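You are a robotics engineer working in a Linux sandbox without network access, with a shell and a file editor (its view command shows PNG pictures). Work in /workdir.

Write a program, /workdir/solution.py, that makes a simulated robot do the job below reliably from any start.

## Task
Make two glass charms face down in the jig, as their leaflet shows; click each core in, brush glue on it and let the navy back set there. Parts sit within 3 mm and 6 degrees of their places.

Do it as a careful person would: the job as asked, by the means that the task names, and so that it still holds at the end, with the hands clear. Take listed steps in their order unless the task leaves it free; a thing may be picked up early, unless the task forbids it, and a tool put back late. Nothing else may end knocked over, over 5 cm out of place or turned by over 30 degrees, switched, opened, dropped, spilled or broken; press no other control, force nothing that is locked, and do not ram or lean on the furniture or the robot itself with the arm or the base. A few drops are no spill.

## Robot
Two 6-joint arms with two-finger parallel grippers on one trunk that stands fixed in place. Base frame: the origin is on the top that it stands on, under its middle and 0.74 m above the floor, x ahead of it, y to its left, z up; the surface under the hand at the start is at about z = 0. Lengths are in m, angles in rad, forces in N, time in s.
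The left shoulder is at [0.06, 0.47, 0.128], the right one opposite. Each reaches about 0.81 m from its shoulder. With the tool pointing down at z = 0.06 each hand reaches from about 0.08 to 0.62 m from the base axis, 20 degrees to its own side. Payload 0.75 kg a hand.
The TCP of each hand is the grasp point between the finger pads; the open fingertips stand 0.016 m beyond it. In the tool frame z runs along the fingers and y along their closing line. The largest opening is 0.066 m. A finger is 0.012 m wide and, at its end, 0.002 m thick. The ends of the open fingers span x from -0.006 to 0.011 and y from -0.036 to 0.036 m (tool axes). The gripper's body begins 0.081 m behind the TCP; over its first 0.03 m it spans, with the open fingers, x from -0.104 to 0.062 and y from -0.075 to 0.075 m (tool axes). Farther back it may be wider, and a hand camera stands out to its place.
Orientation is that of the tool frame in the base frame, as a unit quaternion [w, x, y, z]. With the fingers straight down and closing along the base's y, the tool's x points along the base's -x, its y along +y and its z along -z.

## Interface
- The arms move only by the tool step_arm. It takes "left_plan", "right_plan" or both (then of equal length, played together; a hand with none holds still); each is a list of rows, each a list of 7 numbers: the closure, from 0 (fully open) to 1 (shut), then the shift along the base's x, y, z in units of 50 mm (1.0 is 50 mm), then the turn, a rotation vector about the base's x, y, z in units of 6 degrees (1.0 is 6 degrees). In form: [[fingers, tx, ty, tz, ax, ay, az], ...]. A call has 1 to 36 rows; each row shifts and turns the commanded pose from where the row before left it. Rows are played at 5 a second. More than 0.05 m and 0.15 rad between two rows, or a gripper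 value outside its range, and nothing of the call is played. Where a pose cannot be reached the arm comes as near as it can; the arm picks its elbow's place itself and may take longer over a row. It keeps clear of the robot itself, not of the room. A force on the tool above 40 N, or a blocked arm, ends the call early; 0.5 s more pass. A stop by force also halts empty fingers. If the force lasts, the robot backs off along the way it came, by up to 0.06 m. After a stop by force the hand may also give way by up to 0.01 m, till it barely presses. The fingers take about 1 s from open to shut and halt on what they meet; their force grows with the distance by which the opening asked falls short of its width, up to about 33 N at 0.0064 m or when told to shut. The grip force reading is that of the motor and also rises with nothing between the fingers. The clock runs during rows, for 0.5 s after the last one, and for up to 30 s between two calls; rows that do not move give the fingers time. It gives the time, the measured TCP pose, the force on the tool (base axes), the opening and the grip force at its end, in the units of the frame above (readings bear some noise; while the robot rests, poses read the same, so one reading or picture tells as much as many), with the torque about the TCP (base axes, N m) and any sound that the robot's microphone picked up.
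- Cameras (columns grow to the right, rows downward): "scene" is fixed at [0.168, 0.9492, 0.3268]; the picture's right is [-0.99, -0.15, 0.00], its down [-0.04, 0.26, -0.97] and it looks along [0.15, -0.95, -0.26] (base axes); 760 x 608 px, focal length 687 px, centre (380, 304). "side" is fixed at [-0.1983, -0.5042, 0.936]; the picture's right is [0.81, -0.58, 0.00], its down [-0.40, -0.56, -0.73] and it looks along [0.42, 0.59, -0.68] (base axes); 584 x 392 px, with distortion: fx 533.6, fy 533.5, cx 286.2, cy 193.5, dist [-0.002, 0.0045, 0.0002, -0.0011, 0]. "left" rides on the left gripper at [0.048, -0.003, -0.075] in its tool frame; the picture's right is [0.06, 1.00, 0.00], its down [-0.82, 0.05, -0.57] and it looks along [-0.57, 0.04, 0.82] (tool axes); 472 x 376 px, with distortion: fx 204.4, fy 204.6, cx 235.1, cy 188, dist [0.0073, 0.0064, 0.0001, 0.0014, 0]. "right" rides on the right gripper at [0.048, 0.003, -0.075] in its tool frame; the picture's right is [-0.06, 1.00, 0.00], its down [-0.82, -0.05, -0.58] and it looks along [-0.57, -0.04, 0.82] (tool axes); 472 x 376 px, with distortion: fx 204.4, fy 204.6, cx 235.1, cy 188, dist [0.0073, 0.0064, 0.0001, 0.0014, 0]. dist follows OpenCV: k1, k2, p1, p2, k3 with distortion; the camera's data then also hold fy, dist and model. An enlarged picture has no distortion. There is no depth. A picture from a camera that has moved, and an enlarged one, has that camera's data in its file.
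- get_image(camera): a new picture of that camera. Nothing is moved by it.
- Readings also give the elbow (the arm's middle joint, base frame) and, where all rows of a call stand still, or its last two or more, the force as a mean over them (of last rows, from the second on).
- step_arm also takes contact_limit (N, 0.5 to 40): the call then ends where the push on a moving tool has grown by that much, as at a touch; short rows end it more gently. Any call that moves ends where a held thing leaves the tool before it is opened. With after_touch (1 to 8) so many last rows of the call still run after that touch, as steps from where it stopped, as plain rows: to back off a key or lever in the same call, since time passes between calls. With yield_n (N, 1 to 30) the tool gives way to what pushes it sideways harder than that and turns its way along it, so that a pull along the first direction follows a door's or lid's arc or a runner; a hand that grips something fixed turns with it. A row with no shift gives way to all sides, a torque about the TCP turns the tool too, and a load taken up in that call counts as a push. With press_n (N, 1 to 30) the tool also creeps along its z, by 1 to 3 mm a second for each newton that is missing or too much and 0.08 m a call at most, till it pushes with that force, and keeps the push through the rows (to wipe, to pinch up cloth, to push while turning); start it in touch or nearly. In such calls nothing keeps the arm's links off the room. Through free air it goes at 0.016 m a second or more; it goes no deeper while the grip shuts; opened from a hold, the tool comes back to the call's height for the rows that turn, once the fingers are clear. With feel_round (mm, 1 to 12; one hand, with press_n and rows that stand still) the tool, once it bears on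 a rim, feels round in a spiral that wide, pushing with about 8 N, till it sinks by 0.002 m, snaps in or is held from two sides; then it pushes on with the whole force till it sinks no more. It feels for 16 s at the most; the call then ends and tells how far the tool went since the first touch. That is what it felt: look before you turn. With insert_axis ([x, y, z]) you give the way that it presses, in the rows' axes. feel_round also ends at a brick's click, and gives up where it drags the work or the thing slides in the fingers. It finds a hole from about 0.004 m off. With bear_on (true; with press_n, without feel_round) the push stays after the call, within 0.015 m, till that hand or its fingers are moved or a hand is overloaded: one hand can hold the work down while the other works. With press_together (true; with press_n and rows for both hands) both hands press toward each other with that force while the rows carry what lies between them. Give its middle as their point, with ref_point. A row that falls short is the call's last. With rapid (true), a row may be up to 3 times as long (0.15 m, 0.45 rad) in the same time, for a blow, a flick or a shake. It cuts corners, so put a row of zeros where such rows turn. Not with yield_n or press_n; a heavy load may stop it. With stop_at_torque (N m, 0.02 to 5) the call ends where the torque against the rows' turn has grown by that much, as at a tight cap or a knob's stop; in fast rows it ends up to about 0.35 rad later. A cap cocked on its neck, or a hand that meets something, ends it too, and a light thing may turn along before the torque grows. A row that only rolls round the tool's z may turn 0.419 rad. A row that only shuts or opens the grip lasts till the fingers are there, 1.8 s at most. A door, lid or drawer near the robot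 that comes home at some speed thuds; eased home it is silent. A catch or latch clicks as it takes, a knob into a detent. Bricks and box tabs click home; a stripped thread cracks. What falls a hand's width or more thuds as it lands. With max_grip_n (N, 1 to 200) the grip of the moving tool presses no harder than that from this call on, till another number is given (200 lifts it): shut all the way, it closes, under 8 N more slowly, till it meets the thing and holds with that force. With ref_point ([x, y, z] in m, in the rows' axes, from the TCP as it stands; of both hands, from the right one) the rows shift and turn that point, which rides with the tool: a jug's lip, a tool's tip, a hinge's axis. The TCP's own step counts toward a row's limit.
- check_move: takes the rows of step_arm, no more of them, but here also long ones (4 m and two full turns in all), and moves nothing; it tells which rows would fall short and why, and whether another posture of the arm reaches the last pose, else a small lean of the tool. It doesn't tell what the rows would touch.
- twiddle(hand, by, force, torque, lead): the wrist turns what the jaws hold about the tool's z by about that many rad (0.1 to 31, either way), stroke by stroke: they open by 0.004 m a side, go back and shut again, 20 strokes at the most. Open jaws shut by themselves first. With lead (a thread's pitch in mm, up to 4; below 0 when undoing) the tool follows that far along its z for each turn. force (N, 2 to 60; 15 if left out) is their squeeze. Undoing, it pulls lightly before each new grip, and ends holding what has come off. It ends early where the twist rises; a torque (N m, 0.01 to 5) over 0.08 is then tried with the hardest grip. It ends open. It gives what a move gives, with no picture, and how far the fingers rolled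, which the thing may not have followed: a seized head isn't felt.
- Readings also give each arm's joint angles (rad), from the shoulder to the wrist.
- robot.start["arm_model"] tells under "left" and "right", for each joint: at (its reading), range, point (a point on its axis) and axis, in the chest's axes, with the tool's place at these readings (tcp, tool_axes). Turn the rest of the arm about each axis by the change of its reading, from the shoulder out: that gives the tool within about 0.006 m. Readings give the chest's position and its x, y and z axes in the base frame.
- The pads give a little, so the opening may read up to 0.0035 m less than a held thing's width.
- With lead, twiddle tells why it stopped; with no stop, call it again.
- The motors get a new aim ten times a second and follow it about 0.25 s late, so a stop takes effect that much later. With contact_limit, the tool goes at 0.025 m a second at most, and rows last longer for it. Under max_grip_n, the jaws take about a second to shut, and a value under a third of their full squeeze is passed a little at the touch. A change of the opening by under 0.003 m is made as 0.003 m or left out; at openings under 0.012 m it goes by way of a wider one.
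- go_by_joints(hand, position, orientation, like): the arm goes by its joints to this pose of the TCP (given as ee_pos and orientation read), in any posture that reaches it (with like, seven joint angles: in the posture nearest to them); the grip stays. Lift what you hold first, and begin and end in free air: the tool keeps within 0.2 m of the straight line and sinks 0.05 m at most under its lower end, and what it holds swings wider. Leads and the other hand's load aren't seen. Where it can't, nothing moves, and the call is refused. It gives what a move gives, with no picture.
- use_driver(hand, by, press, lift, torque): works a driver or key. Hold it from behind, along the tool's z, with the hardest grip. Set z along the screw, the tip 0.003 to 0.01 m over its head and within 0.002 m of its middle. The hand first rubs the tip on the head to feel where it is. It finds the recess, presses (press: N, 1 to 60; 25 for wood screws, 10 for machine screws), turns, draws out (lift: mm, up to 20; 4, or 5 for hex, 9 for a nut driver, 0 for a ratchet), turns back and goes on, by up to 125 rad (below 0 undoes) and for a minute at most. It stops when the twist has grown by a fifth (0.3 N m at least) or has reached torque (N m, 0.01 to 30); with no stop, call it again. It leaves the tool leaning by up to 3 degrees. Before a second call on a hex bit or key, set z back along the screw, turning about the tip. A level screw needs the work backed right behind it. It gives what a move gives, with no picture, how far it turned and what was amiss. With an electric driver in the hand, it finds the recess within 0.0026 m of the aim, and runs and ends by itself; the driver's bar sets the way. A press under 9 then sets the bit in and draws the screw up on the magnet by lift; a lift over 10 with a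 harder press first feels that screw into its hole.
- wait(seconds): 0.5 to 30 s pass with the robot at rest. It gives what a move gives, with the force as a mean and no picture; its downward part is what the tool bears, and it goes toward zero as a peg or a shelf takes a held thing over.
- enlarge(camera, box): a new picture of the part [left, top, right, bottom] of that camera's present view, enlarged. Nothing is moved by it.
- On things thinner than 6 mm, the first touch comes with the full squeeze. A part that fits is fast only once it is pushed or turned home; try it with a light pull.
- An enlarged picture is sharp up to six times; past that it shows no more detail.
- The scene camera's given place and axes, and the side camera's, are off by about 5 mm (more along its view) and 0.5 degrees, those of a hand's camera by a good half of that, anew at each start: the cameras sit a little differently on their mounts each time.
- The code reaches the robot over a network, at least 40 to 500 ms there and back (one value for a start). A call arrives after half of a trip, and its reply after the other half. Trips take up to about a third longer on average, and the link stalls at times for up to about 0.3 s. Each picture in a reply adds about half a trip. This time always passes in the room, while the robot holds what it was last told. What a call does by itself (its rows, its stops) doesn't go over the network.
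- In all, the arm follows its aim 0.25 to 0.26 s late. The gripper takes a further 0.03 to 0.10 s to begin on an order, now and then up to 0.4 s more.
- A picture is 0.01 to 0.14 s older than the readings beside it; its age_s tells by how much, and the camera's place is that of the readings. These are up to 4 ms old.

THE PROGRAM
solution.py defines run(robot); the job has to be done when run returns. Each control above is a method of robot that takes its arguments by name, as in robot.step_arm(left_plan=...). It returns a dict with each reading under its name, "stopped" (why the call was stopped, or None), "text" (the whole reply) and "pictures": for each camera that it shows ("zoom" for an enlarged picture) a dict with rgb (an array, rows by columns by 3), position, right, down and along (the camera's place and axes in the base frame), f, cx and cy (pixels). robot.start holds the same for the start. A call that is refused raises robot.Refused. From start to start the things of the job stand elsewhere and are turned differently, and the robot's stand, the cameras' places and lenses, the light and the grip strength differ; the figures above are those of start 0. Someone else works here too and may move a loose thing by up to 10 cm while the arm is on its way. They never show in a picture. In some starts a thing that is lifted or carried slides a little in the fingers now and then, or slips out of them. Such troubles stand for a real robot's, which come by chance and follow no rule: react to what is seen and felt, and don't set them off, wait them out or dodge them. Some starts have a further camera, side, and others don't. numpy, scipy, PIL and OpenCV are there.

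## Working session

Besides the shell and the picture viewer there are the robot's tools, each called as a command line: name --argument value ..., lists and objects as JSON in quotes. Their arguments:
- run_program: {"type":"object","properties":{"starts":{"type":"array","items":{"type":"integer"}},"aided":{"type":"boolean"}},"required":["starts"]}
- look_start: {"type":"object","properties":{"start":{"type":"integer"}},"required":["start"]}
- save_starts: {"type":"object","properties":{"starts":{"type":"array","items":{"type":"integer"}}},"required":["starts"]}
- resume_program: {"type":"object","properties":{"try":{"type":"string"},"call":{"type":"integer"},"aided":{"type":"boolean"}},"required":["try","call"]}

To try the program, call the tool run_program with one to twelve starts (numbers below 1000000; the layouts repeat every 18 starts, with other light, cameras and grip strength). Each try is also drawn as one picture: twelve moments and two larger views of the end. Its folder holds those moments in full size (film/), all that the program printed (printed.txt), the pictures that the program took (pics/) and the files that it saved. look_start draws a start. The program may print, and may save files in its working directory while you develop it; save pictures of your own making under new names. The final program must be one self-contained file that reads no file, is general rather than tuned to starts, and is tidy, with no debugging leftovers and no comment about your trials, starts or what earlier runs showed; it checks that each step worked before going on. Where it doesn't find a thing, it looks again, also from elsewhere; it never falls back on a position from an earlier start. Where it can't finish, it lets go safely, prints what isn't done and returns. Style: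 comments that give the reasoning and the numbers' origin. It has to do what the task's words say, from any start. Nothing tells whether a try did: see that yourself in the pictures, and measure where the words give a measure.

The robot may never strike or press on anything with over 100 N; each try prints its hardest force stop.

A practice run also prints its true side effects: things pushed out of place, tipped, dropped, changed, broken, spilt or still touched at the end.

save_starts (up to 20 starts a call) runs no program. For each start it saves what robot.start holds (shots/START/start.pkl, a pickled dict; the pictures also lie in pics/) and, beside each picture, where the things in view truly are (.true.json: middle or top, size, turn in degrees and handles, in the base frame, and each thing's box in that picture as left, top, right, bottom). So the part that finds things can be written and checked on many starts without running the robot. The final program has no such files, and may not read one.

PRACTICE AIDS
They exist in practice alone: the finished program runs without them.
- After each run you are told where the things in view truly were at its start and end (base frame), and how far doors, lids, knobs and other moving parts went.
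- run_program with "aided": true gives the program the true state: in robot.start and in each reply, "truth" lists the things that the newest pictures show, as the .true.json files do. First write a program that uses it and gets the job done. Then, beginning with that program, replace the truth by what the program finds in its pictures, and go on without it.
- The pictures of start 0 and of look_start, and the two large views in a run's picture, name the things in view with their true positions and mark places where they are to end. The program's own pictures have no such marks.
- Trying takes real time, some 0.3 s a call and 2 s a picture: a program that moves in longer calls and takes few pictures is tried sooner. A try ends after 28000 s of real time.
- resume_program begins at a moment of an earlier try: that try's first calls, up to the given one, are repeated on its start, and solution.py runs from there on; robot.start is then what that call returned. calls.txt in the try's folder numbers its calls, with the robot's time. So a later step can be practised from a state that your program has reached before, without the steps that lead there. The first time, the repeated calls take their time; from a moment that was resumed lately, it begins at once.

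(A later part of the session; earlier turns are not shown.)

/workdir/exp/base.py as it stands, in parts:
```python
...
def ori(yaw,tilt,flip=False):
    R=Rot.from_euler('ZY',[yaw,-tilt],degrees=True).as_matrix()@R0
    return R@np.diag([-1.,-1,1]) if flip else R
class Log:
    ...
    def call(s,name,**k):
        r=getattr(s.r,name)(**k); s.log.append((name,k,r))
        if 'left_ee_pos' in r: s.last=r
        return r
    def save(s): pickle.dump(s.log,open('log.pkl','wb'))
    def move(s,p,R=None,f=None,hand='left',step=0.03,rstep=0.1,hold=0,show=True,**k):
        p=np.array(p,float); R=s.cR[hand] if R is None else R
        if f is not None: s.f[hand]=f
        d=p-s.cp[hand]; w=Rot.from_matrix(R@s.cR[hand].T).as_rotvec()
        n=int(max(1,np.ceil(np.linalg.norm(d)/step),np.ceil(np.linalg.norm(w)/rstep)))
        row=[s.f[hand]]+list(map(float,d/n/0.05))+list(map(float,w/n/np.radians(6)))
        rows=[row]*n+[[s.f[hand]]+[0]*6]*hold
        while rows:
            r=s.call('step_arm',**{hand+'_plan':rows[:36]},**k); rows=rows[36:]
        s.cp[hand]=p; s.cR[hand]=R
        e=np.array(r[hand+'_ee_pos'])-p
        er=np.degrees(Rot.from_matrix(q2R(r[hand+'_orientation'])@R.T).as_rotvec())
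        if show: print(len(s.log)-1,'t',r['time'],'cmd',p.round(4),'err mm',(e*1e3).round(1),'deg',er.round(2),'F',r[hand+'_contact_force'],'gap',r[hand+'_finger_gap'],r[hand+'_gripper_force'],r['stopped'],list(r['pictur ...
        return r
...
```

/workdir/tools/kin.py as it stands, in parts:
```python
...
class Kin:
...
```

```bash
cd /workdir; ls runs/007*/pics | grep png | tr '\n' ' '
```

```text
000_left.png 000_right.png 000_scene.png 000_side.png 001_zoom.png 002_zoom.png 003_zoom.png 004_zoom.png 005_zoom.png 006_zoom.png 007_zoom.png 008_zoom.png 009_zoom.png 013_left.png 014_zoom.png 019_left.png 020_zoom.png 025_left.png 026_zoom.png 
```

```bash
cd /workdir; cat > tools/mont.py <<'E'
import sys,cv2,numpy as np
def mont(ims,cols,out,w=None):
    ims=[cv2.imread(i) if isinstance(i,str) else i for i in ims]
    if w: ims=[cv2.resize(i,(w,int(i.shape[0]*w/i.shape[1])),interpolation=cv2.INTER_AREA if w<i.shape[1] else cv2.INTER_CUBIC) for i in ims]
    H=max(i.shape[0] for i in ims); W=max(i.shape[1] for i in ims)
    M=np.zeros((H*((len(ims)+cols-1)//cols),W*cols,3),np.uint8)
    for k,i in enumerate(ims): M[k//cols*H:k//cols*H+i.shape[0],k%cols*W:k%cols*W+i.shape[1]]=i
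    cv2.imwrite(out,M)
if __name__=='__main__':
    mont(sys.argv[4:],int(sys.argv[2]),sys.argv[1],int(sys.argv[3]) or None)
E
P=runs/007_start6/pics; python3 tools/mont.py view/a.png 2 0 $P/001_zoom.png $P/002_zoom.png $P/006_zoom.png $P/008_zoom.png; python3 tools/mont.py view/b.png 3 0 $P/013_left.png $P/019_left.png $P/025_left.png $P/014_zoom.png $P/020_zoom.png $P/026_zoom.png
```

```text
(no output)
```

View /workdir/view/a.png

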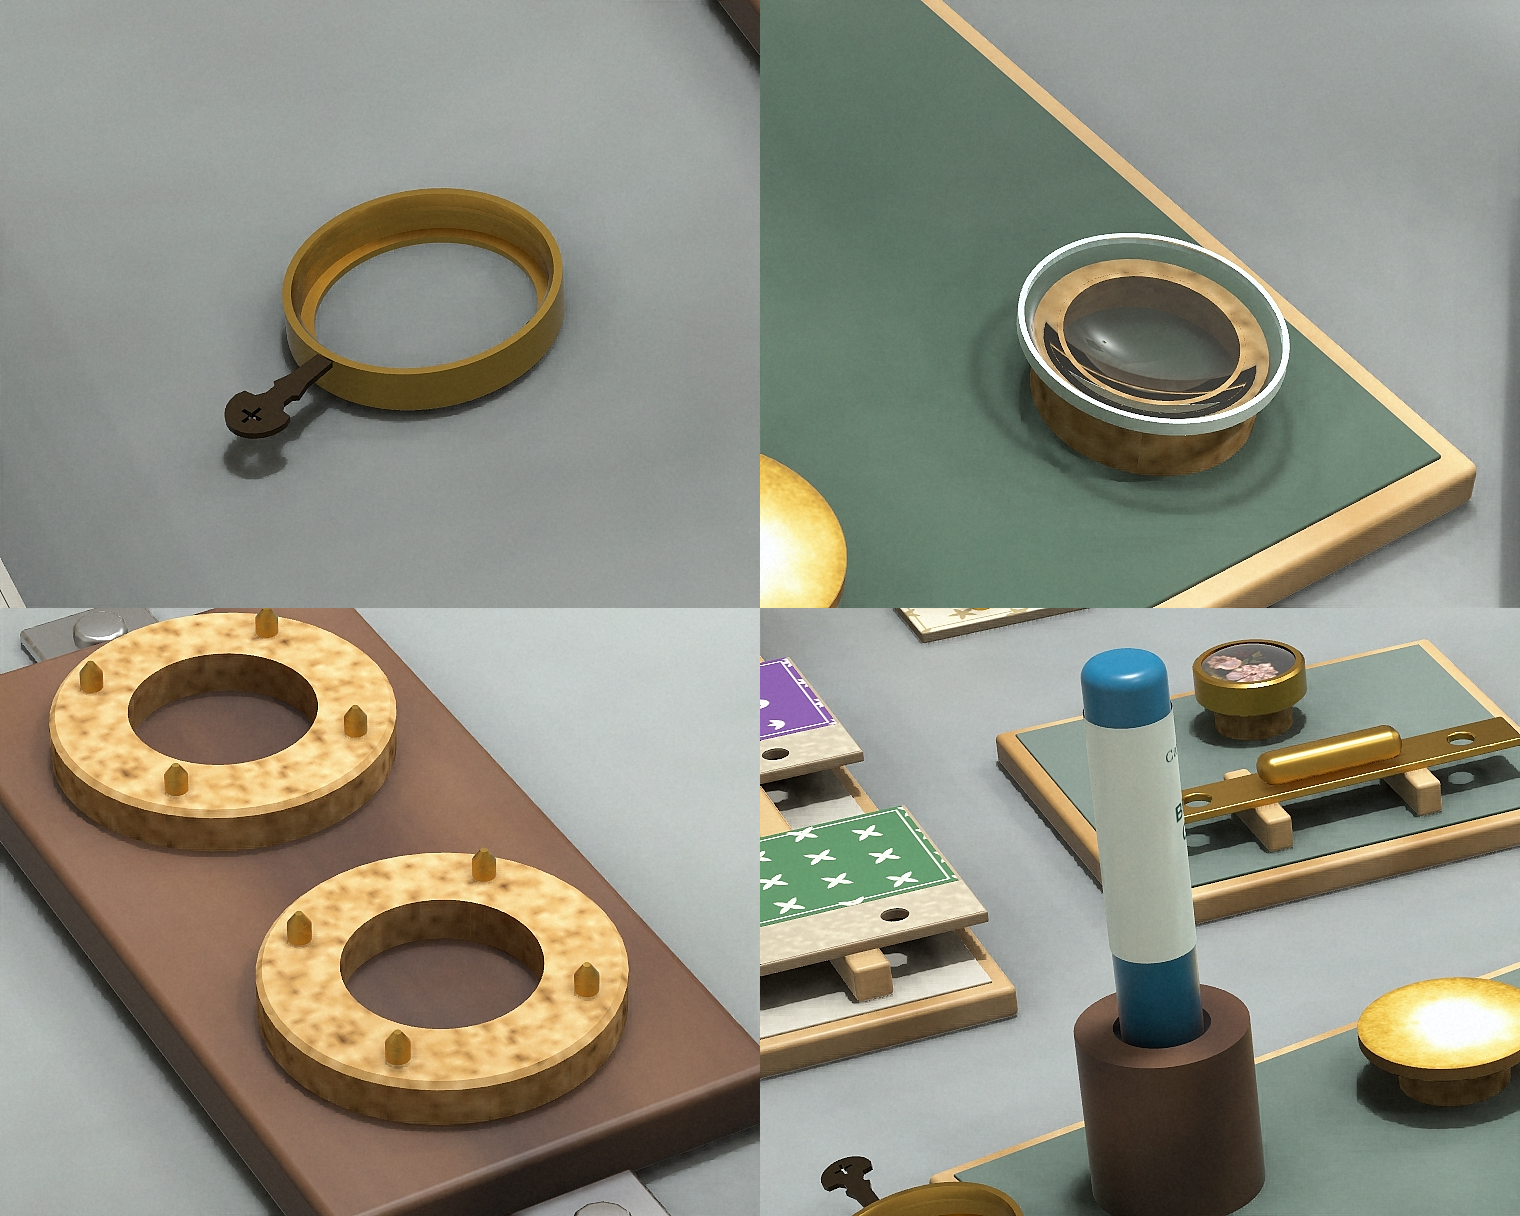

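View /workdir/view/b.png

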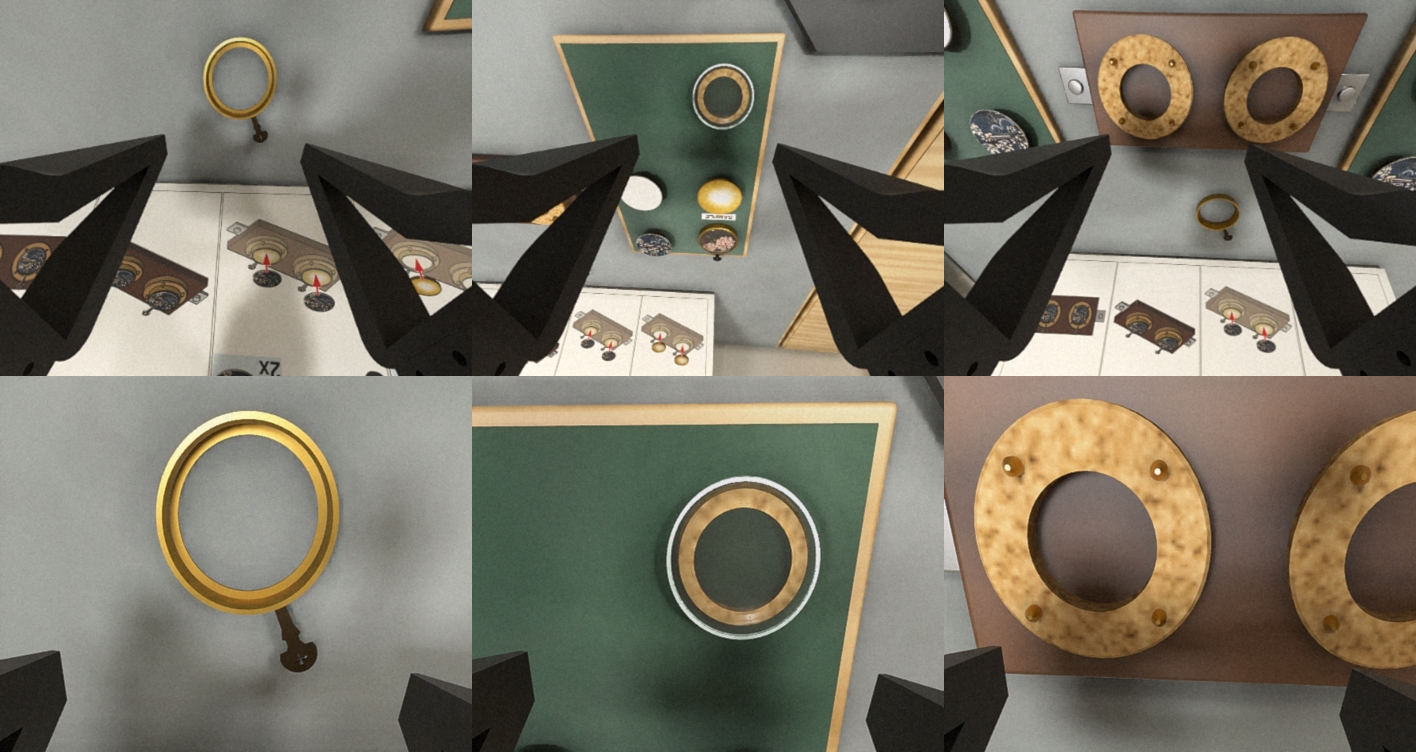

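```bash
cd /workdir; cat > tools/meas.py <<'E'
"""Development helper: fit free dimensions and poses of wire models to pictures."""
import numpy as np, cv2, pickle
from scipy.spatial.transform import Rotation as Rot
from scipy.optimize import least_squares
def load(run): return pickle.load(open(run+'/log.pkl','rb'))
def pics(log): return [(i,n,p) for i,(nm,k,r) in enumerate(log) for n,p in r.get('pictures',{}).items()]
def camR(p): return Rot.from_matrix(np.array([p['right'],p['down'],p['along']]).T).as_matrix()
def img(p):
    im=p['rgb']
    if 'dist' in p:
        K=np.array([[p['f'],0,p['cx']-.5],[0,p['fy'],p['cy']-.5],[0,0,1]]); K2=K.copy(); K2[1,1]=p['f']
        im=cv2.undistort(im,K,np.array(p['dist']),None,K2)
    return im
def project(p,R,t,X):
    c=(X-t)@R
    return np.stack([p['cx']-.5+p['f']*c[:,0]/c[:,2],p['cy']-.5+p['f']*c[:,1]/c[:,2]],1)
def circle(c,r,n=72):
    a=np.arange(n)*2*np.pi/n; u=np.stack([np.cos(a),np.sin(a),0*a],1)
    return np.array(c)+r*u,np.stack([-u[:,1],u[:,0],0*a],1),u
def line(a,b,n=20):
    a=np.array(a,float);b=np.array(b,float); s=(np.arange(n)[:,None]+.5)/n
    return a+s*(b-a),np.tile((b-a)/np.linalg.norm(b-a),(n,1))
def edges(F,uv,nr,w):
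    s=np.arange(-w-1,w+1.01,.5); P=(uv[:,None]+s[None,:,None]*nr[:,None]).astype(np.float32)
    pr=cv2.remap(F,P[...,0],P[...,1],cv2.INTER_CUBIC,borderMode=cv2.BORDER_REPLICATE)
    g=np.linalg.norm(pr[:,2:]-pr[:,:-2],axis=2); s=s[1:-1]
    k=np.argmax((g*np.exp(-.5*(s/w)**2))[:,1:-1],1)+1; i=np.arange(len(k))
    for _ in range(2): k=np.clip(k+(g[i,k+1]>g[i,k])-1*(g[i,k-1]>g[i,k]),1,len(s)-2)
    a,b,c=g[i,k-1],g[i,k],g[i,k+1]; d=s[k]+.5*np.clip(.5*(a-c)/np.minimum(a-2*b+c,-1e-6),-1,1)
    H,W=F.shape[:2]; ok=(uv[:,0]>3)&(uv[:,0]<W-4)&(uv[:,1]>3)&(uv[:,1]<H-4)
    return d,b*ok
def fit(views,model,dims,free,ws=(12,8,5,3,2,2),sig=1.2):
    """views: list of [pic,R,t]; model(dims,eye)->X,T; each view's camera pose is free."""
    Fs=[cv2.GaussianBlur(img(v[0]).astype(np.float32),(0,0),sig) for v in views]
    dims=dict(dims)
    for w in ws:
        obs=[]
        for (p,R,t),F in zip(views,Fs):
            X,T,vis=model(dims,t); uv=project(p,R,t,X); tg=project(p,R,t,X+T*1e-4)-uv; tg/=np.linalg.norm(tg,axis=1)[:,None]
            nr=np.stack([-tg[:,1],tg[:,0]],1); d,g=edges(F,uv,nr,w); ok=vis&(g>2.5)
            obs.append((uv+d[:,None]*nr,nr,ok,t.copy()))
        fr=free if w<=5 else []
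        def res(x):
            D=dict(dims); D.update({k:dims[k]+x[i]*1e-3 for i,k in enumerate(fr)}); out=[x[:len(fr)]*.05]
            for j,((p,R,t),(q,nr,ok,e)) in enumerate(zip(views,obs)):
                y=x[len(fr)+6*j:][:6]; X=model(D,e)[0]
                out.append((((project(p,Rot.from_rotvec(y[:3]*.01).as_matrix()@R,t+y[3:]*1e-3,X)-q)*nr).sum(1))[ok]); out.append(y*.02)
            return np.concatenate(out)
        s=least_squares(res,np.zeros(len(fr)+6*len(views)),loss='cauchy',f_scale=max(.4,w/5),max_nfev=25); x=s.x
        dims.update({k:dims[k]+x[i]*1e-3 for i,k in enumerate(fr)})
        for j,v in enumerate(views):
            y=x[len(fr)+6*j:][:6]; v[1]=Rot.from_rotvec(y[:3]*.01).as_matrix()@v[1]; v[2]=v[2]+y[3:]*1e-3
    print('median res',np.median(np.abs(s.fun)).round(2),{k:round(dims[k]*1e3,2) for k in free})
    return dims
def draw(v,model,dims,k=1):
    p,R,t=v; im=cv2.resize(img(p)[:,:,::-1],None,fx=k,fy=k,interpolation=cv2.INTER_CUBIC); X,T,vis=model(dims,t)
    for u in ((project(p,R,t,X[vis])+.5)*k-.5):
        if np.abs(u).max()<5000: cv2.circle(im,tuple((u*16).round().astype(int).tolist()),14,(255,0,255),-1,cv2.LINE_AA,4)
    return im
def pnp(p,X,uv):
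    K=np.array([[p['f'],0,p['cx']-.5],[0,p['f'],p['cy']-.5],[0,0,1]])
    ok,r,t=cv2.solvePnP(np.array(X,float),np.array(uv,float),K,None,flags=cv2.SOLVEPNP_SQPNP)
    R=cv2.Rodrigues(r)[0].T
    return [p,R,-R@t[:,0]]
def cat(parts):
    return tuple(np.concatenate([q[i] if np.ndim(q[i]) else np.full(len(q[0]),q[i]) for q in parts]) for i in range(3))
def facing(X,u,eye):
    d=eye-X; return (d*u).sum(1)/np.linalg.norm(d,axis=1)
E
cat > /tmp/m1.py <<'E'
import sys; sys.path.insert(0,'tools')
from meas import *; from mont import mont
log=load('runs/007_start6'); P={i:p for i,n,p in pics(log) if i>0}; print({i:round(p['f']) for i,p in P.items()})
def jig(D,eye):
    parts=[]
    for y in (-D['dy'],D['dy']):
        X,T,u=circle([0,y,D['top']],D['hole']); parts.append((X,T,True))
        X,T,u=circle([0,y,D['base']],D['hole']); parts.append((X,T,facing(X,u,eye)<-.3))
        X,T,u=circle([0,y,D['top']-D['ch']],D['out']); parts.append((X,T,True))
        X,T,u=circle([0,y,D['base']],D['out']); parts.append((X,T,facing(X,u,eye)>.3))
    for s in (-1,1):
        X,T=line([s*D['hw'],-.06,D['base']-.0004],[s*D['hw'],.06,D['base']-.0004]); parts.append((X,T,s*(eye[0]-s*D['hw'])<0))
        X,T=line([-.03,s*D['hl'],D['base']-.0004],[.03,s*D['hl'],D['base']-.0004]); parts.append((X,T,s*(eye[1]-s*D['hl'])<0))
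    return cat(parts)
D=dict(dy=.04,top=.02,base=.012,hole=.0163,out=.03,ch=.0008,hw=.04,hl=.085)
a=.0172
def pins(y,z): return [[-a,y-a,z],[-a,y+a,z],[a,y+a,z],[a,y-a,z]]
v1=pnp(P[6],pins(.04,.026)+pins(-.04,.026),[(484,241),(587,356),(399,423),(299,305),(266,0),(355,98),(176,156),(91,54)])
v2=pnp(P[23],pins(-.04,.026)+[[-a,.04-a,.026],[a,.04-a,.026]],[(63,91),(213,96),(215,242),(86,237),(420,99),(390,247)])
V=[v1,v2,[P[7],v1[1].copy(),v1[2].copy()],[P[22],v2[1].copy(),v2[2].copy()]]
mont([draw(v,jig,D) for v in V],2,'view/b.png')
D=fit(V,jig,D,['dy','base','hole','ch','hw','hl'])
mont([draw(V[0],jig,D),draw(V[2],jig,D),draw(V[1],jig,D,1.6),draw(V[3],jig,D,1.6)],2,'view/a.png')
for v in V: print(v[2],v[0]['position'])
E
python3 /tmp/m1.py
```

```text
{1: 4835, 2: 4830, 3: 4830, 4: 4835, 5: 4832, 6: 4835, 7: 4830, 8: 4832, 9: 4835, 12: 204, 13: 512, 17: 204, 18: 512, 22: 204, 23: 512}
median res 0.19 {'dy': np.float64(40.0), 'base': np.float64(10.64), 'hole': np.float64(16.42), 'ch': np.float64(0.99), 'hw': np.float64(40.15), 'hl': np.float64(84.38)}
[0.286169   0.58032949 0.5127868 ] [0.5712 0.7442 0.5112]
[-0.02882812 -0.011484    0.15820544] [0.2595 0.1476 0.1589]
[0.28610409 0.5803343  0.51358438] [0.5712 0.7442 0.5112]
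[-0.02796102 -0.01186622  0.15866251] [0.2596 0.1476 0.1589]
```

View /workdir/view/a.png

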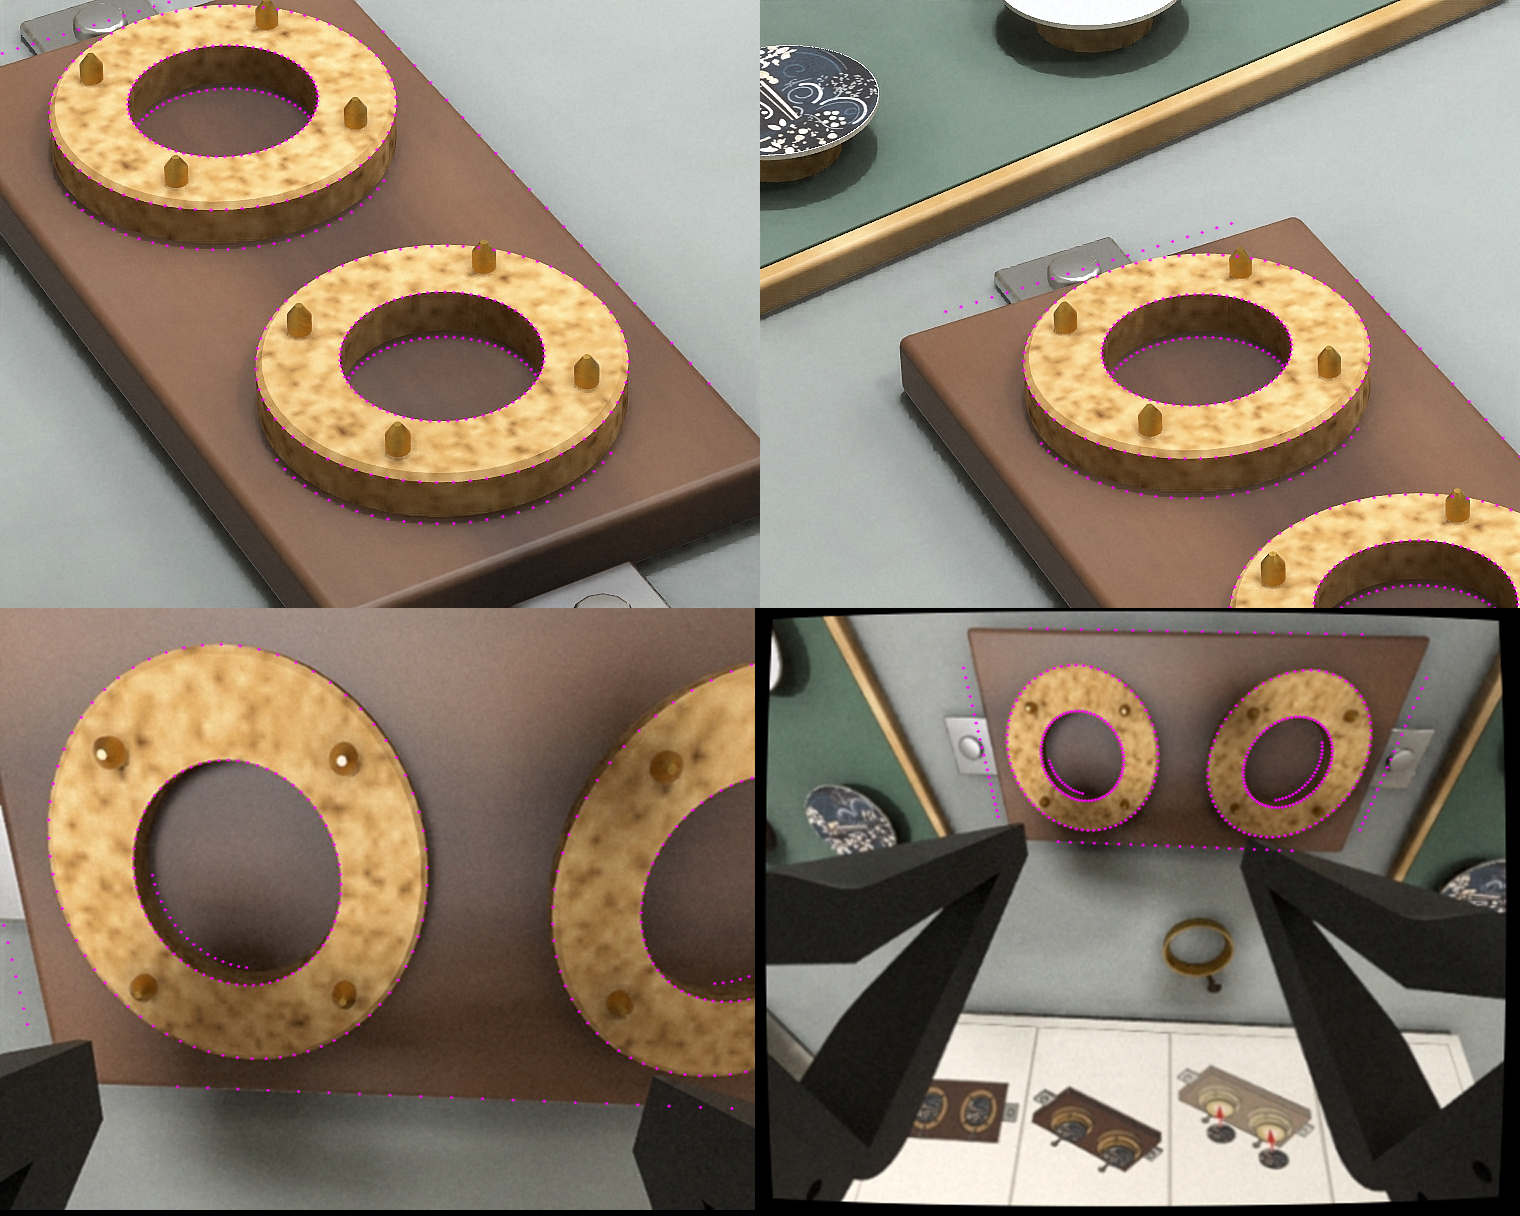

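```bash
cd /workdir; cat > /tmp/m2.py <<'E'
import sys; sys.path.insert(0,'tools')
from meas import *; from mont import mont
log=load('runs/007_start6'); P={i:p for i,n,p in pics(log) if i>0}
def view(p,c,uv,wpx,dia):
    R=camR(p); z=p['f']*dia/wpx; d=np.array([(uv[0]-p['cx'])/p['f'],(uv[1]-p['cy'])/p['f'],1])*z
    return [p,R,np.array(c)-R@d]
def bez(D,eye):
    parts=[]
    X,T,u=circle([0,0,D['h']],.0215); parts.append((X,T,True))
    X,T,u=circle([0,0,D['h']],D['mouth']); parts.append((X,T,True))
    X,T,u=circle([0,0,0],.0215); parts.append((X,T,facing(X,u,eye)>.3))
    X,T,u=circle([0,0,D['lipz']],D['lip']); parts.append((X,T,facing(X,u,eye)<.1))
    X,T,u=circle([0,0,D['lipz']],D['bore']); parts.append((X,T,facing(X,u,eye)<0))
    return cat(parts)
D=dict(h=.008,mouth=.0201,lipz=.001,lip=.0175,bore=.0195)
V=[view(P[1],[0,0,.008],(423,282),279,.043),view(P[13],[0,0,.008],(248,139),184,.043)]
D=fit(V,bez,D,['h','mouth','lipz','lip','bore'],ws=(8,5,3,2,2,2),sig=.8)
ims=[draw(V[0],bez,D,2.5)[400:1150,650:1500],draw(V[1],bez,D,3.5)[50:900,450:1300]]
def disc(D,eye):
    X,T,u=circle([0,0,0],.019); parts=[(X,T,True)]
    X,T,u=circle([0,0,-D['t']],.019); parts.append((X,T,facing(X,u,eye)>.3))
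    return cat(parts)
for i in (2,3,4,5): ims.append(cv2.resize(P[i]['rgb'][160:500,200:580,::-1],None,fx=2.2,fy=2.2,interpolation=cv2.INTER_CUBIC))
mont(ims,3,'view/a.png',600)
E
python3 /tmp/m2.py
```

```text
median res 0.2 {'h': np.float64(8.4), 'mouth': np.float64(20.17), 'lipz': np.float64(2.01), 'lip': np.float64(17.25), 'bore': np.float64(19.39)}
```

View /workdir/view/a.png

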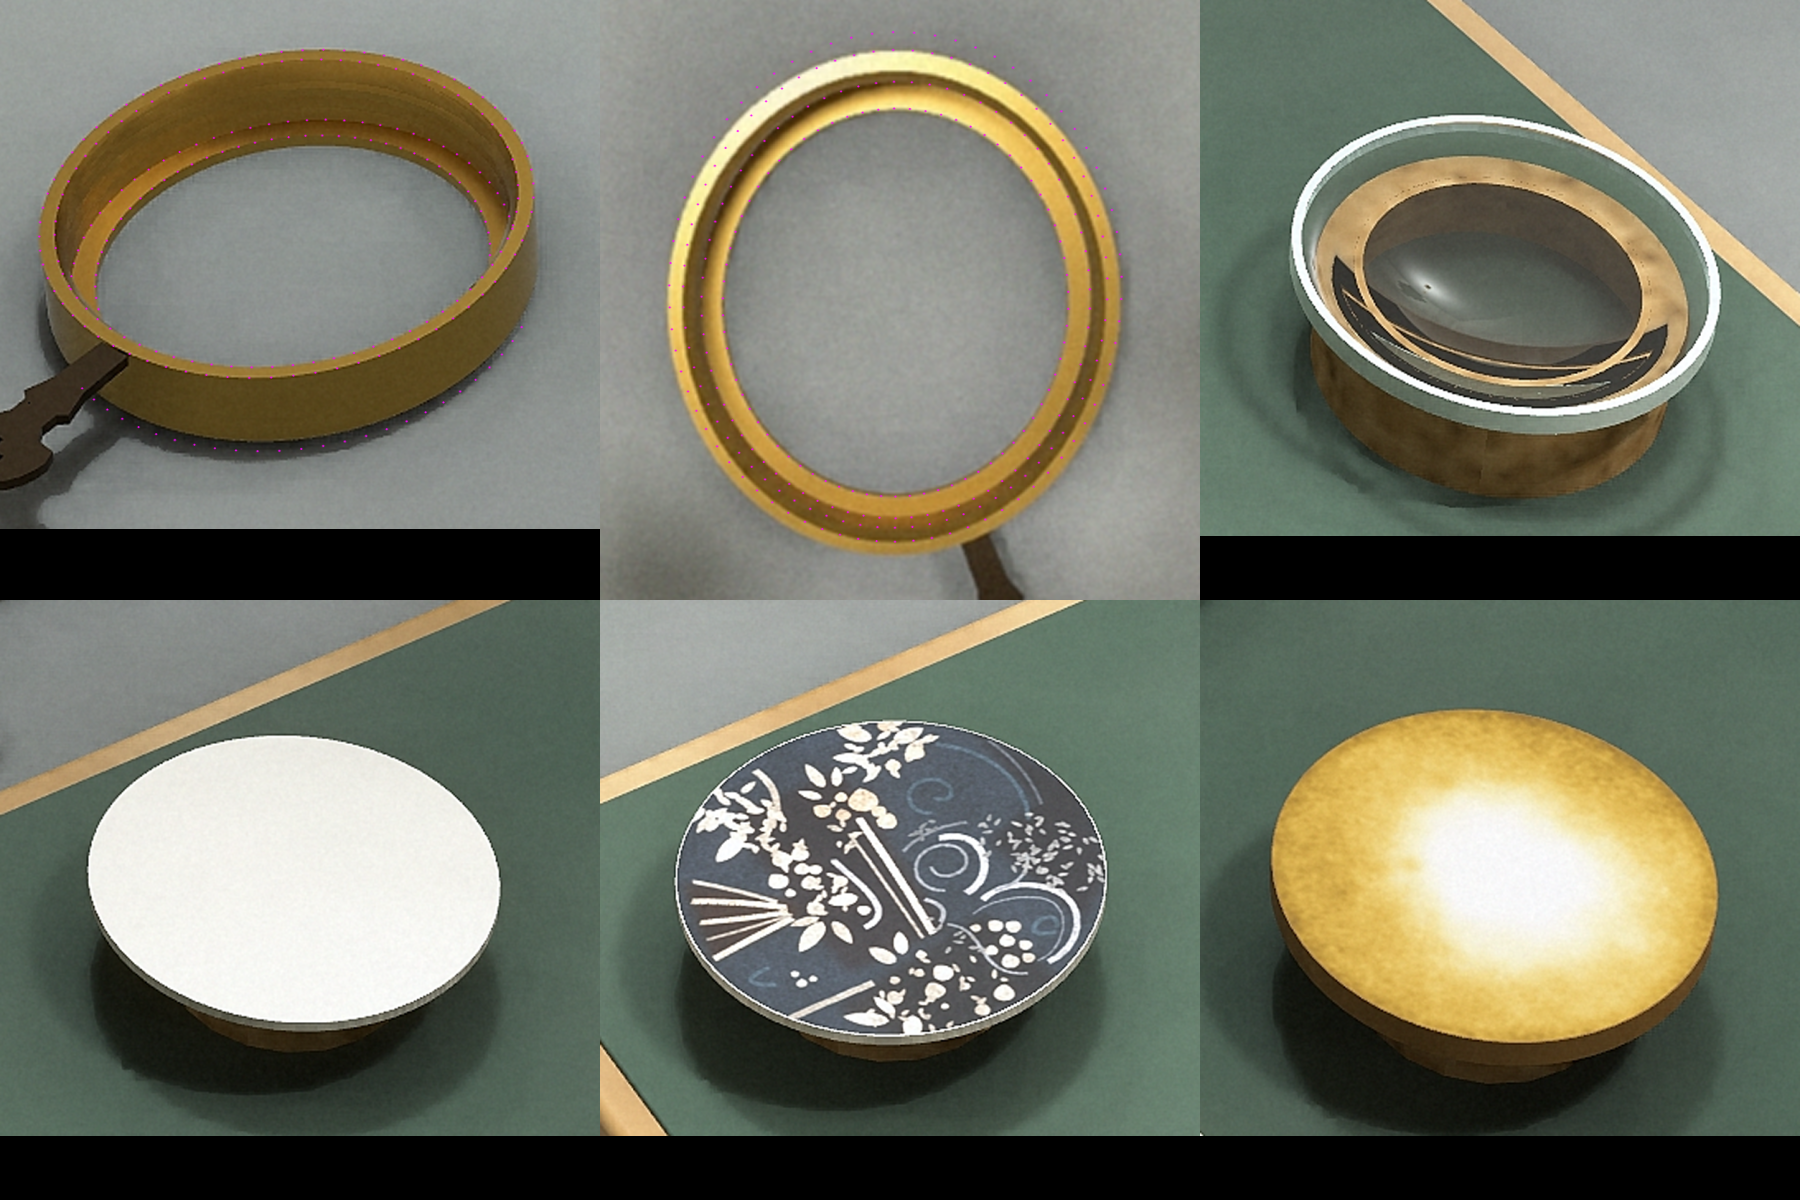

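```bash
cd /workdir; cat > exp/e5.py <<'E'
SURVEY=[([0.19,0.30,0.25],0,0),([0.30,0.36,0.25],0,0),([0.39,0.33,0.25],0,10),([0.35,0.10,0.25],0,15),([0.28,0.08,0.24],0,0),([0.17,0.10,0.25],0,0)]
def run(robot):
    L=Log(robot); K=Kin(robot.start); rng=np.random.default_rng(1)
    try:
        if robot.start['right_ee_pos'][1]>-0.3: L.move([0.33,-0.40,0.26],hand='right',show=False)
        for p,y,t in SURVEY:
            L.move(p,ori(y,t),show=False,hold=2); L.call('get_image',camera='left')
        if CAL:
            n=0; J=np.array([0.31,0.17,0.02])
            while n<22:
                R=Rot.from_rotvec(np.r_[rng.uniform(-.45,.45,2),0]).as_matrix()@ori(rng.uniform(-150,80),0)
                d=R@np.array([-np.sin(.1),0,np.cos(.1)]); cam=J-d*rng.uniform(.19,.28); p=cam-R@[0.048,0,-0.075]
                if p[0]>0.38: continue
                L.move(p,R,show=False,hold=2); n+=1
                L.call('enlarge',camera='left',box=[118,0,354,188])
    finally:
        L.save()
E
(cat exp/base.py tools/kin.py; echo "CAL=True"; cat exp/e5.py) > solution.py
```

```text
(no output)
```

run_program --starts '[0,1,6,14]' --aided true

```text
start 0: the program ran to its end; ended at 92 s after 56 calls; force stops 0; side effects: none; picture: runs/008_start0/film.png
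truly, at the start (base frame, m): brass bezel middle [0.447, 0.153, 0.004], turned 99.0 degrees; glass cabochon middle [0.224, 0.382, 0.018], turned -82.0 degrees; picture disc middle [0.313, 0.324, 0.019], turned -82.0 degrees; navy card back middle [0.384, 0.333, 0.019], turned -82.0 degrees; brass bezel middle [0.192, 0.097, 0.004], turned 159.0 degrees; glass cabochon middle [0.33, -0.083, 0.018], turned -93.0 degrees; picture disc middle [0.413, -0.017, 0.019], turned -93.0 degrees; navy card back middle [0.485, -0.02, 0.019], turned -93.0 degrees; inked core middle [0.303, 0.393, 0.02], turned -82.0 degrees; inked core middle [0.41, -0.087, 0.02], turned -93.0 degrees; album page middle [0.425, -0.463, 0.017], turned -90.0 degrees; album page middle [0.425, -0.551, 0.017], turned -90.0 degrees; album front cover middle [0.425, -0.375, 0.018], turned -90.0 degrees; page board middle [0.425, -0.375, 0.008], turned -90.0 degrees; nut board middle [0.295, -0.525, 0.004], turned -90.0 degrees; album back cover middle [0.285, -0.375, 0.012], turned -90.0 degrees
truly, at the end (base frame, m): brass bezel middle [0.447, 0.153, 0.004], turned 99.0 degrees; glass cabochon middle [0.224, 0.382, 0.018], turned -82.0 degrees; picture disc middle [0.313, 0.324, 0.019], turned -82.0 degrees; navy card back middle [0.384, 0.333, 0.019], turned -82.0 degrees; brass bezel middle [0.192, 0.097, 0.004], turned 159.0 degrees; glass cabochon middle [0.33, -0.083, 0.018], turned -93.0 degrees; picture disc middle [0.413, -0.017, 0.019], turned -93.0 degrees; navy card back middle [0.485, -0.02, 0.019], turned -93.0 degrees; inked core middle [0.303, 0.393, 0.02], turned -82.0 degrees; inked core middle [0.41, -0.087, 0.02], turned -93.0 degrees; album page middle [0.425, -0.463,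 0.017], turned -90.0 degrees; album page middle [0.425, -0.551, 0.017], turned -90.0 degrees; album front cover middle [0.425, -0.375, 0.018], turned -90.0 degrees; page board middle [0.425, -0.375, 0.008], turned -90.0 degrees; nut board middle [0.295, -0.525, 0.004], turned -90.0 degrees; left layer board middle [0.303, 0.358, 0.009], turned -82.0 degrees

start 1: the program ran to its end; ended at 108 s after 56 calls; force stops 0; side effects: none; picture: runs/008_start1/film.png
truly, at the start (base frame, m): brass bezel middle [0.409, 0.14, 0.004], turned -16.0 degrees; glass cabochon middle [0.272, 0.449, 0.018], turned -118.0 degrees; picture disc middle [0.31, 0.35, 0.019], turned -118.0 degrees; navy card back middle [0.374, 0.316, 0.019], turned -118.0 degrees; brass bezel middle [0.167, -0.104, 0.004], turned -29.0 degrees; glass cabochon middle [0.283, -0.077, 0.018], turned -89.0 degrees; picture disc middle [0.361, -0.005, 0.019], turned -89.0 degrees; navy card back middle [0.433, -0.004, 0.019], turned -89.0 degrees; inked core middle [0.343, 0.411, 0.02], turned -118.0 degrees; inked core middle [0.363, -0.075, 0.02], turned -89.0 degrees; album page middle [0.375, -0.463, 0.017], turned -90.0 degrees; album page middle [0.375, -0.551, 0.017], turned -90.0 degrees; album front cover middle [0.375, -0.375, 0.018], turned -90.0 degrees; album leaflet middle [0.559, -0.375, 0.133], turned -90.0 degrees; page board middle [0.375, -0.375, 0.008], turned -90.0 degrees; left layer board middle [0.322, 0.383, 0.009], turned -118.0 degrees
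truly, at the end (base frame, m): brass bezel middle [0.409, 0.14, 0.004], turned -16.0 degrees; glass cabochon middle [0.272, 0.449, 0.018], turned -118.0 degrees; picture disc middle [0.31, 0.35, 0.019], turned -118.0 degrees; navy card back middle [0.374, 0.316, 0.019], turned -118.0 degrees; brass bezel middle [0.167, -0.104, 0.004], turned -29.0 degrees; glass cabochon middle [0.283, -0.077, 0.018], turned -89.0 degrees; picture disc middle [0.361, -0.005, 0.019], turned -89.0 degrees; navy card back middle [0.433, -0.004, 0.019], turned -89.0 degrees; inked core middle [0.343, 0.411, 0.02], turned -118.0 degrees; inked core middle [0.363, -0.075, 0.02], turned -89.0 degrees; album page middle [0.375, -0.463, 0.017], turned -90.0 degrees; album page middle [0.375, -0.551, 0.017], turned -90.0 degrees; album front cover middle [0.375, -0.375, 0.018], turned -90.0 degrees; album leaflet middle [0.559, -0.375, 0.133], turned -90.0 degrees; page board middle [0.375, -0.375, 0.008], turned -90.0 degrees; left layer board middle [0.322, 0.383, 0.009], turned -118.0 degrees

start 6: the program ran to its end; ended at 98 s after 56 calls; force stops 0; side effects: none; picture: runs/008_start6/film.png
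truly, at the start (base frame, m): brass bezel middle [0.405, 0.185, 0.004], turned -65.0 degrees; glass cabochon middle [0.187, 0.374, 0.018], turned -88.0 degrees; picture disc middle [0.269, 0.307, 0.019], turned -88.0 degrees; navy card back middle [0.341, 0.309, 0.019], turned -88.0 degrees; brass bezel middle [0.379, -0.065, 0.008], turned -175.0 degrees; glass cabochon middle [0.18, -0.086, 0.018], turned -80.0 degrees; picture disc middle [0.247, -0.004, 0.019], turned -80.0 degrees; navy card back middle [0.318, 0.009, 0.019], turned -80.0 degrees; inked core middle [0.267, 0.377, 0.02], turned -88.0 degrees; inked core middle [0.259, -0.073, 0.02], turned -80.0 degrees; album page middle [0.375, -0.463, 0.017], turned -90.0 degrees; album page middle [0.375, -0.551, 0.017], turned -90.0 degrees; album front cover middle [0.375, -0.375, 0.018], turned -90.0 degrees; album leaflet middle [0.559, -0.375, 0.133], turned -90.0 degrees; page board middle [0.375, -0.375, 0.008], turned -90.0 degrees; nut board middle [0.245, -0.525, 0.004], turned -90.0 degrees
truly, at the end (base frame, m): brass bezel middle [0.405, 0.185, 0.004], turned -65.0 degrees; glass cabochon middle [0.187, 0.374, 0.018], turned -88.0 degrees; picture disc middle [0.269, 0.307, 0.019], turned -88.0 degrees; navy card back middle [0.341, 0.309, 0.019], turned -88.0 degrees; brass bezel middle [0.379, -0.065, 0.008], turned -175.0 degrees; glass cabochon middle [0.18, -0.086, 0.018], turned -80.0 degrees; picture disc middle [0.247, -0.004, 0.019], turned -80.0 degrees; navy card back middle [0.318, 0.009, 0.019], turned -80.0 degrees; inked core middle [0.267, 0.377, 0.02], turned -88.0 degrees; inked core middle [0.259, -0.073, 0.02], turned -80.0 degrees; album page middle [0.375, -0.463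, 0.017], turned -90.0 degrees; album page middle [0.375, -0.551, 0.017], turned -90.0 degrees; album front cover middle [0.375, -0.375, 0.018], turned -90.0 degrees; album leaflet middle [0.559, -0.375, 0.133], turned -90.0 degrees; page board middle [0.375, -0.375, 0.008], turned -90.0 degrees; left layer board middle [0.263, 0.342, 0.009], turned -88.0 degrees

start 14: the program ran to its end; ended at 97 s after 57 calls; force stops 0; side effects: none; picture: runs/008_start14/film.png
truly, at the start (base frame, m): brass bezel middle [0.2, 0.145, 0.004], turned -145.0 degrees; glass cabochon middle [0.161, 0.36, 0.018], turned -78.0 degrees; picture disc middle [0.254, 0.309, 0.019], turned -78.0 degrees; navy card back middle [0.324, 0.324, 0.019], turned -78.0 degrees; brass bezel middle [0.375, 0.203, 0.004], turned 178.0 degrees; glass cabochon middle [0.208, -0.086, 0.018], turned -86.0 degrees; picture disc middle [0.283, -0.011, 0.019], turned -86.0 degrees; navy card back middle [0.355, -0.006, 0.019], turned -86.0 degrees; inked core middle [0.239, 0.377, 0.02], turned -78.0 degrees; inked core middle [0.288, -0.081, 0.02], turned -86.0 degrees; brush glue middle [0.353, -0.076, 0.068], turned -86.0 degrees; right layer board middle [0.281, -0.046, 0.022], turned -86.0 degrees; spine strap middle [0.235, -0.199, 0.021], turned -90.0 degrees; album page middle [0.375, -0.199, 0.017], turned -90.0 degrees; sample charm middle [0.312, 0.393, 0.014], turned -78.0 degrees; charm leaflet middle [0.558, 0.118, 0.133], turned -94.0 degrees
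truly, at the end (base frame, m): brass bezel middle [0.2, 0.145, 0.004], turned -145.0 degrees; glass cabochon middle [0.161, 0.36, 0.018], turned -78.0 degrees; picture disc middle [0.254, 0.309, 0.019], turned -78.0 degrees; navy card back middle [0.324, 0.324, 0.019], turned -78.0 degrees; brass bezel middle [0.375, 0.203, 0.004], turned 178.0 degrees; glass cabochon middle [0.208, -0.086, 0.018], turned -86.0 degrees; picture disc middle [0.283, -0.011, 0.019], turned -86.0 degrees; navy card back middle [0.355, -0.006, 0.019], turned -86.0 degrees; inked core middle [0.239, 0.377, 0.02], turned -78.0 degrees; inked core middle [0.288, -0.081, 0.02], turned -86.0 degrees; left layer board middle [0.242, 0.342, 0.009], turned -78.0 degrees; sample charm middle [0.312, 0.393, 0.014], turned -78.0 degrees; album front cover middle [0.375, -0.375, 0.018], turned -90.0 degrees; charm leaflet middle [0.558, 0.118, 0.133], turned -94.0 degrees; album page middle [0.375, -0.463, 0.017], turned -90.0 degrees; page board middle [0.375, -0.375, 0.008], turned -90.0 degrees
```

```bash
cd /workdir; (cat exp/base.py tools/kin.py; echo "CAL=False"; cat exp/e5.py) > solution.py; python3 tools/mont.py view/a.png 4 0 $(ls runs/008_start1/pics/*png | grep -v 000_ | head -12)
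```

```text
(no output)
```

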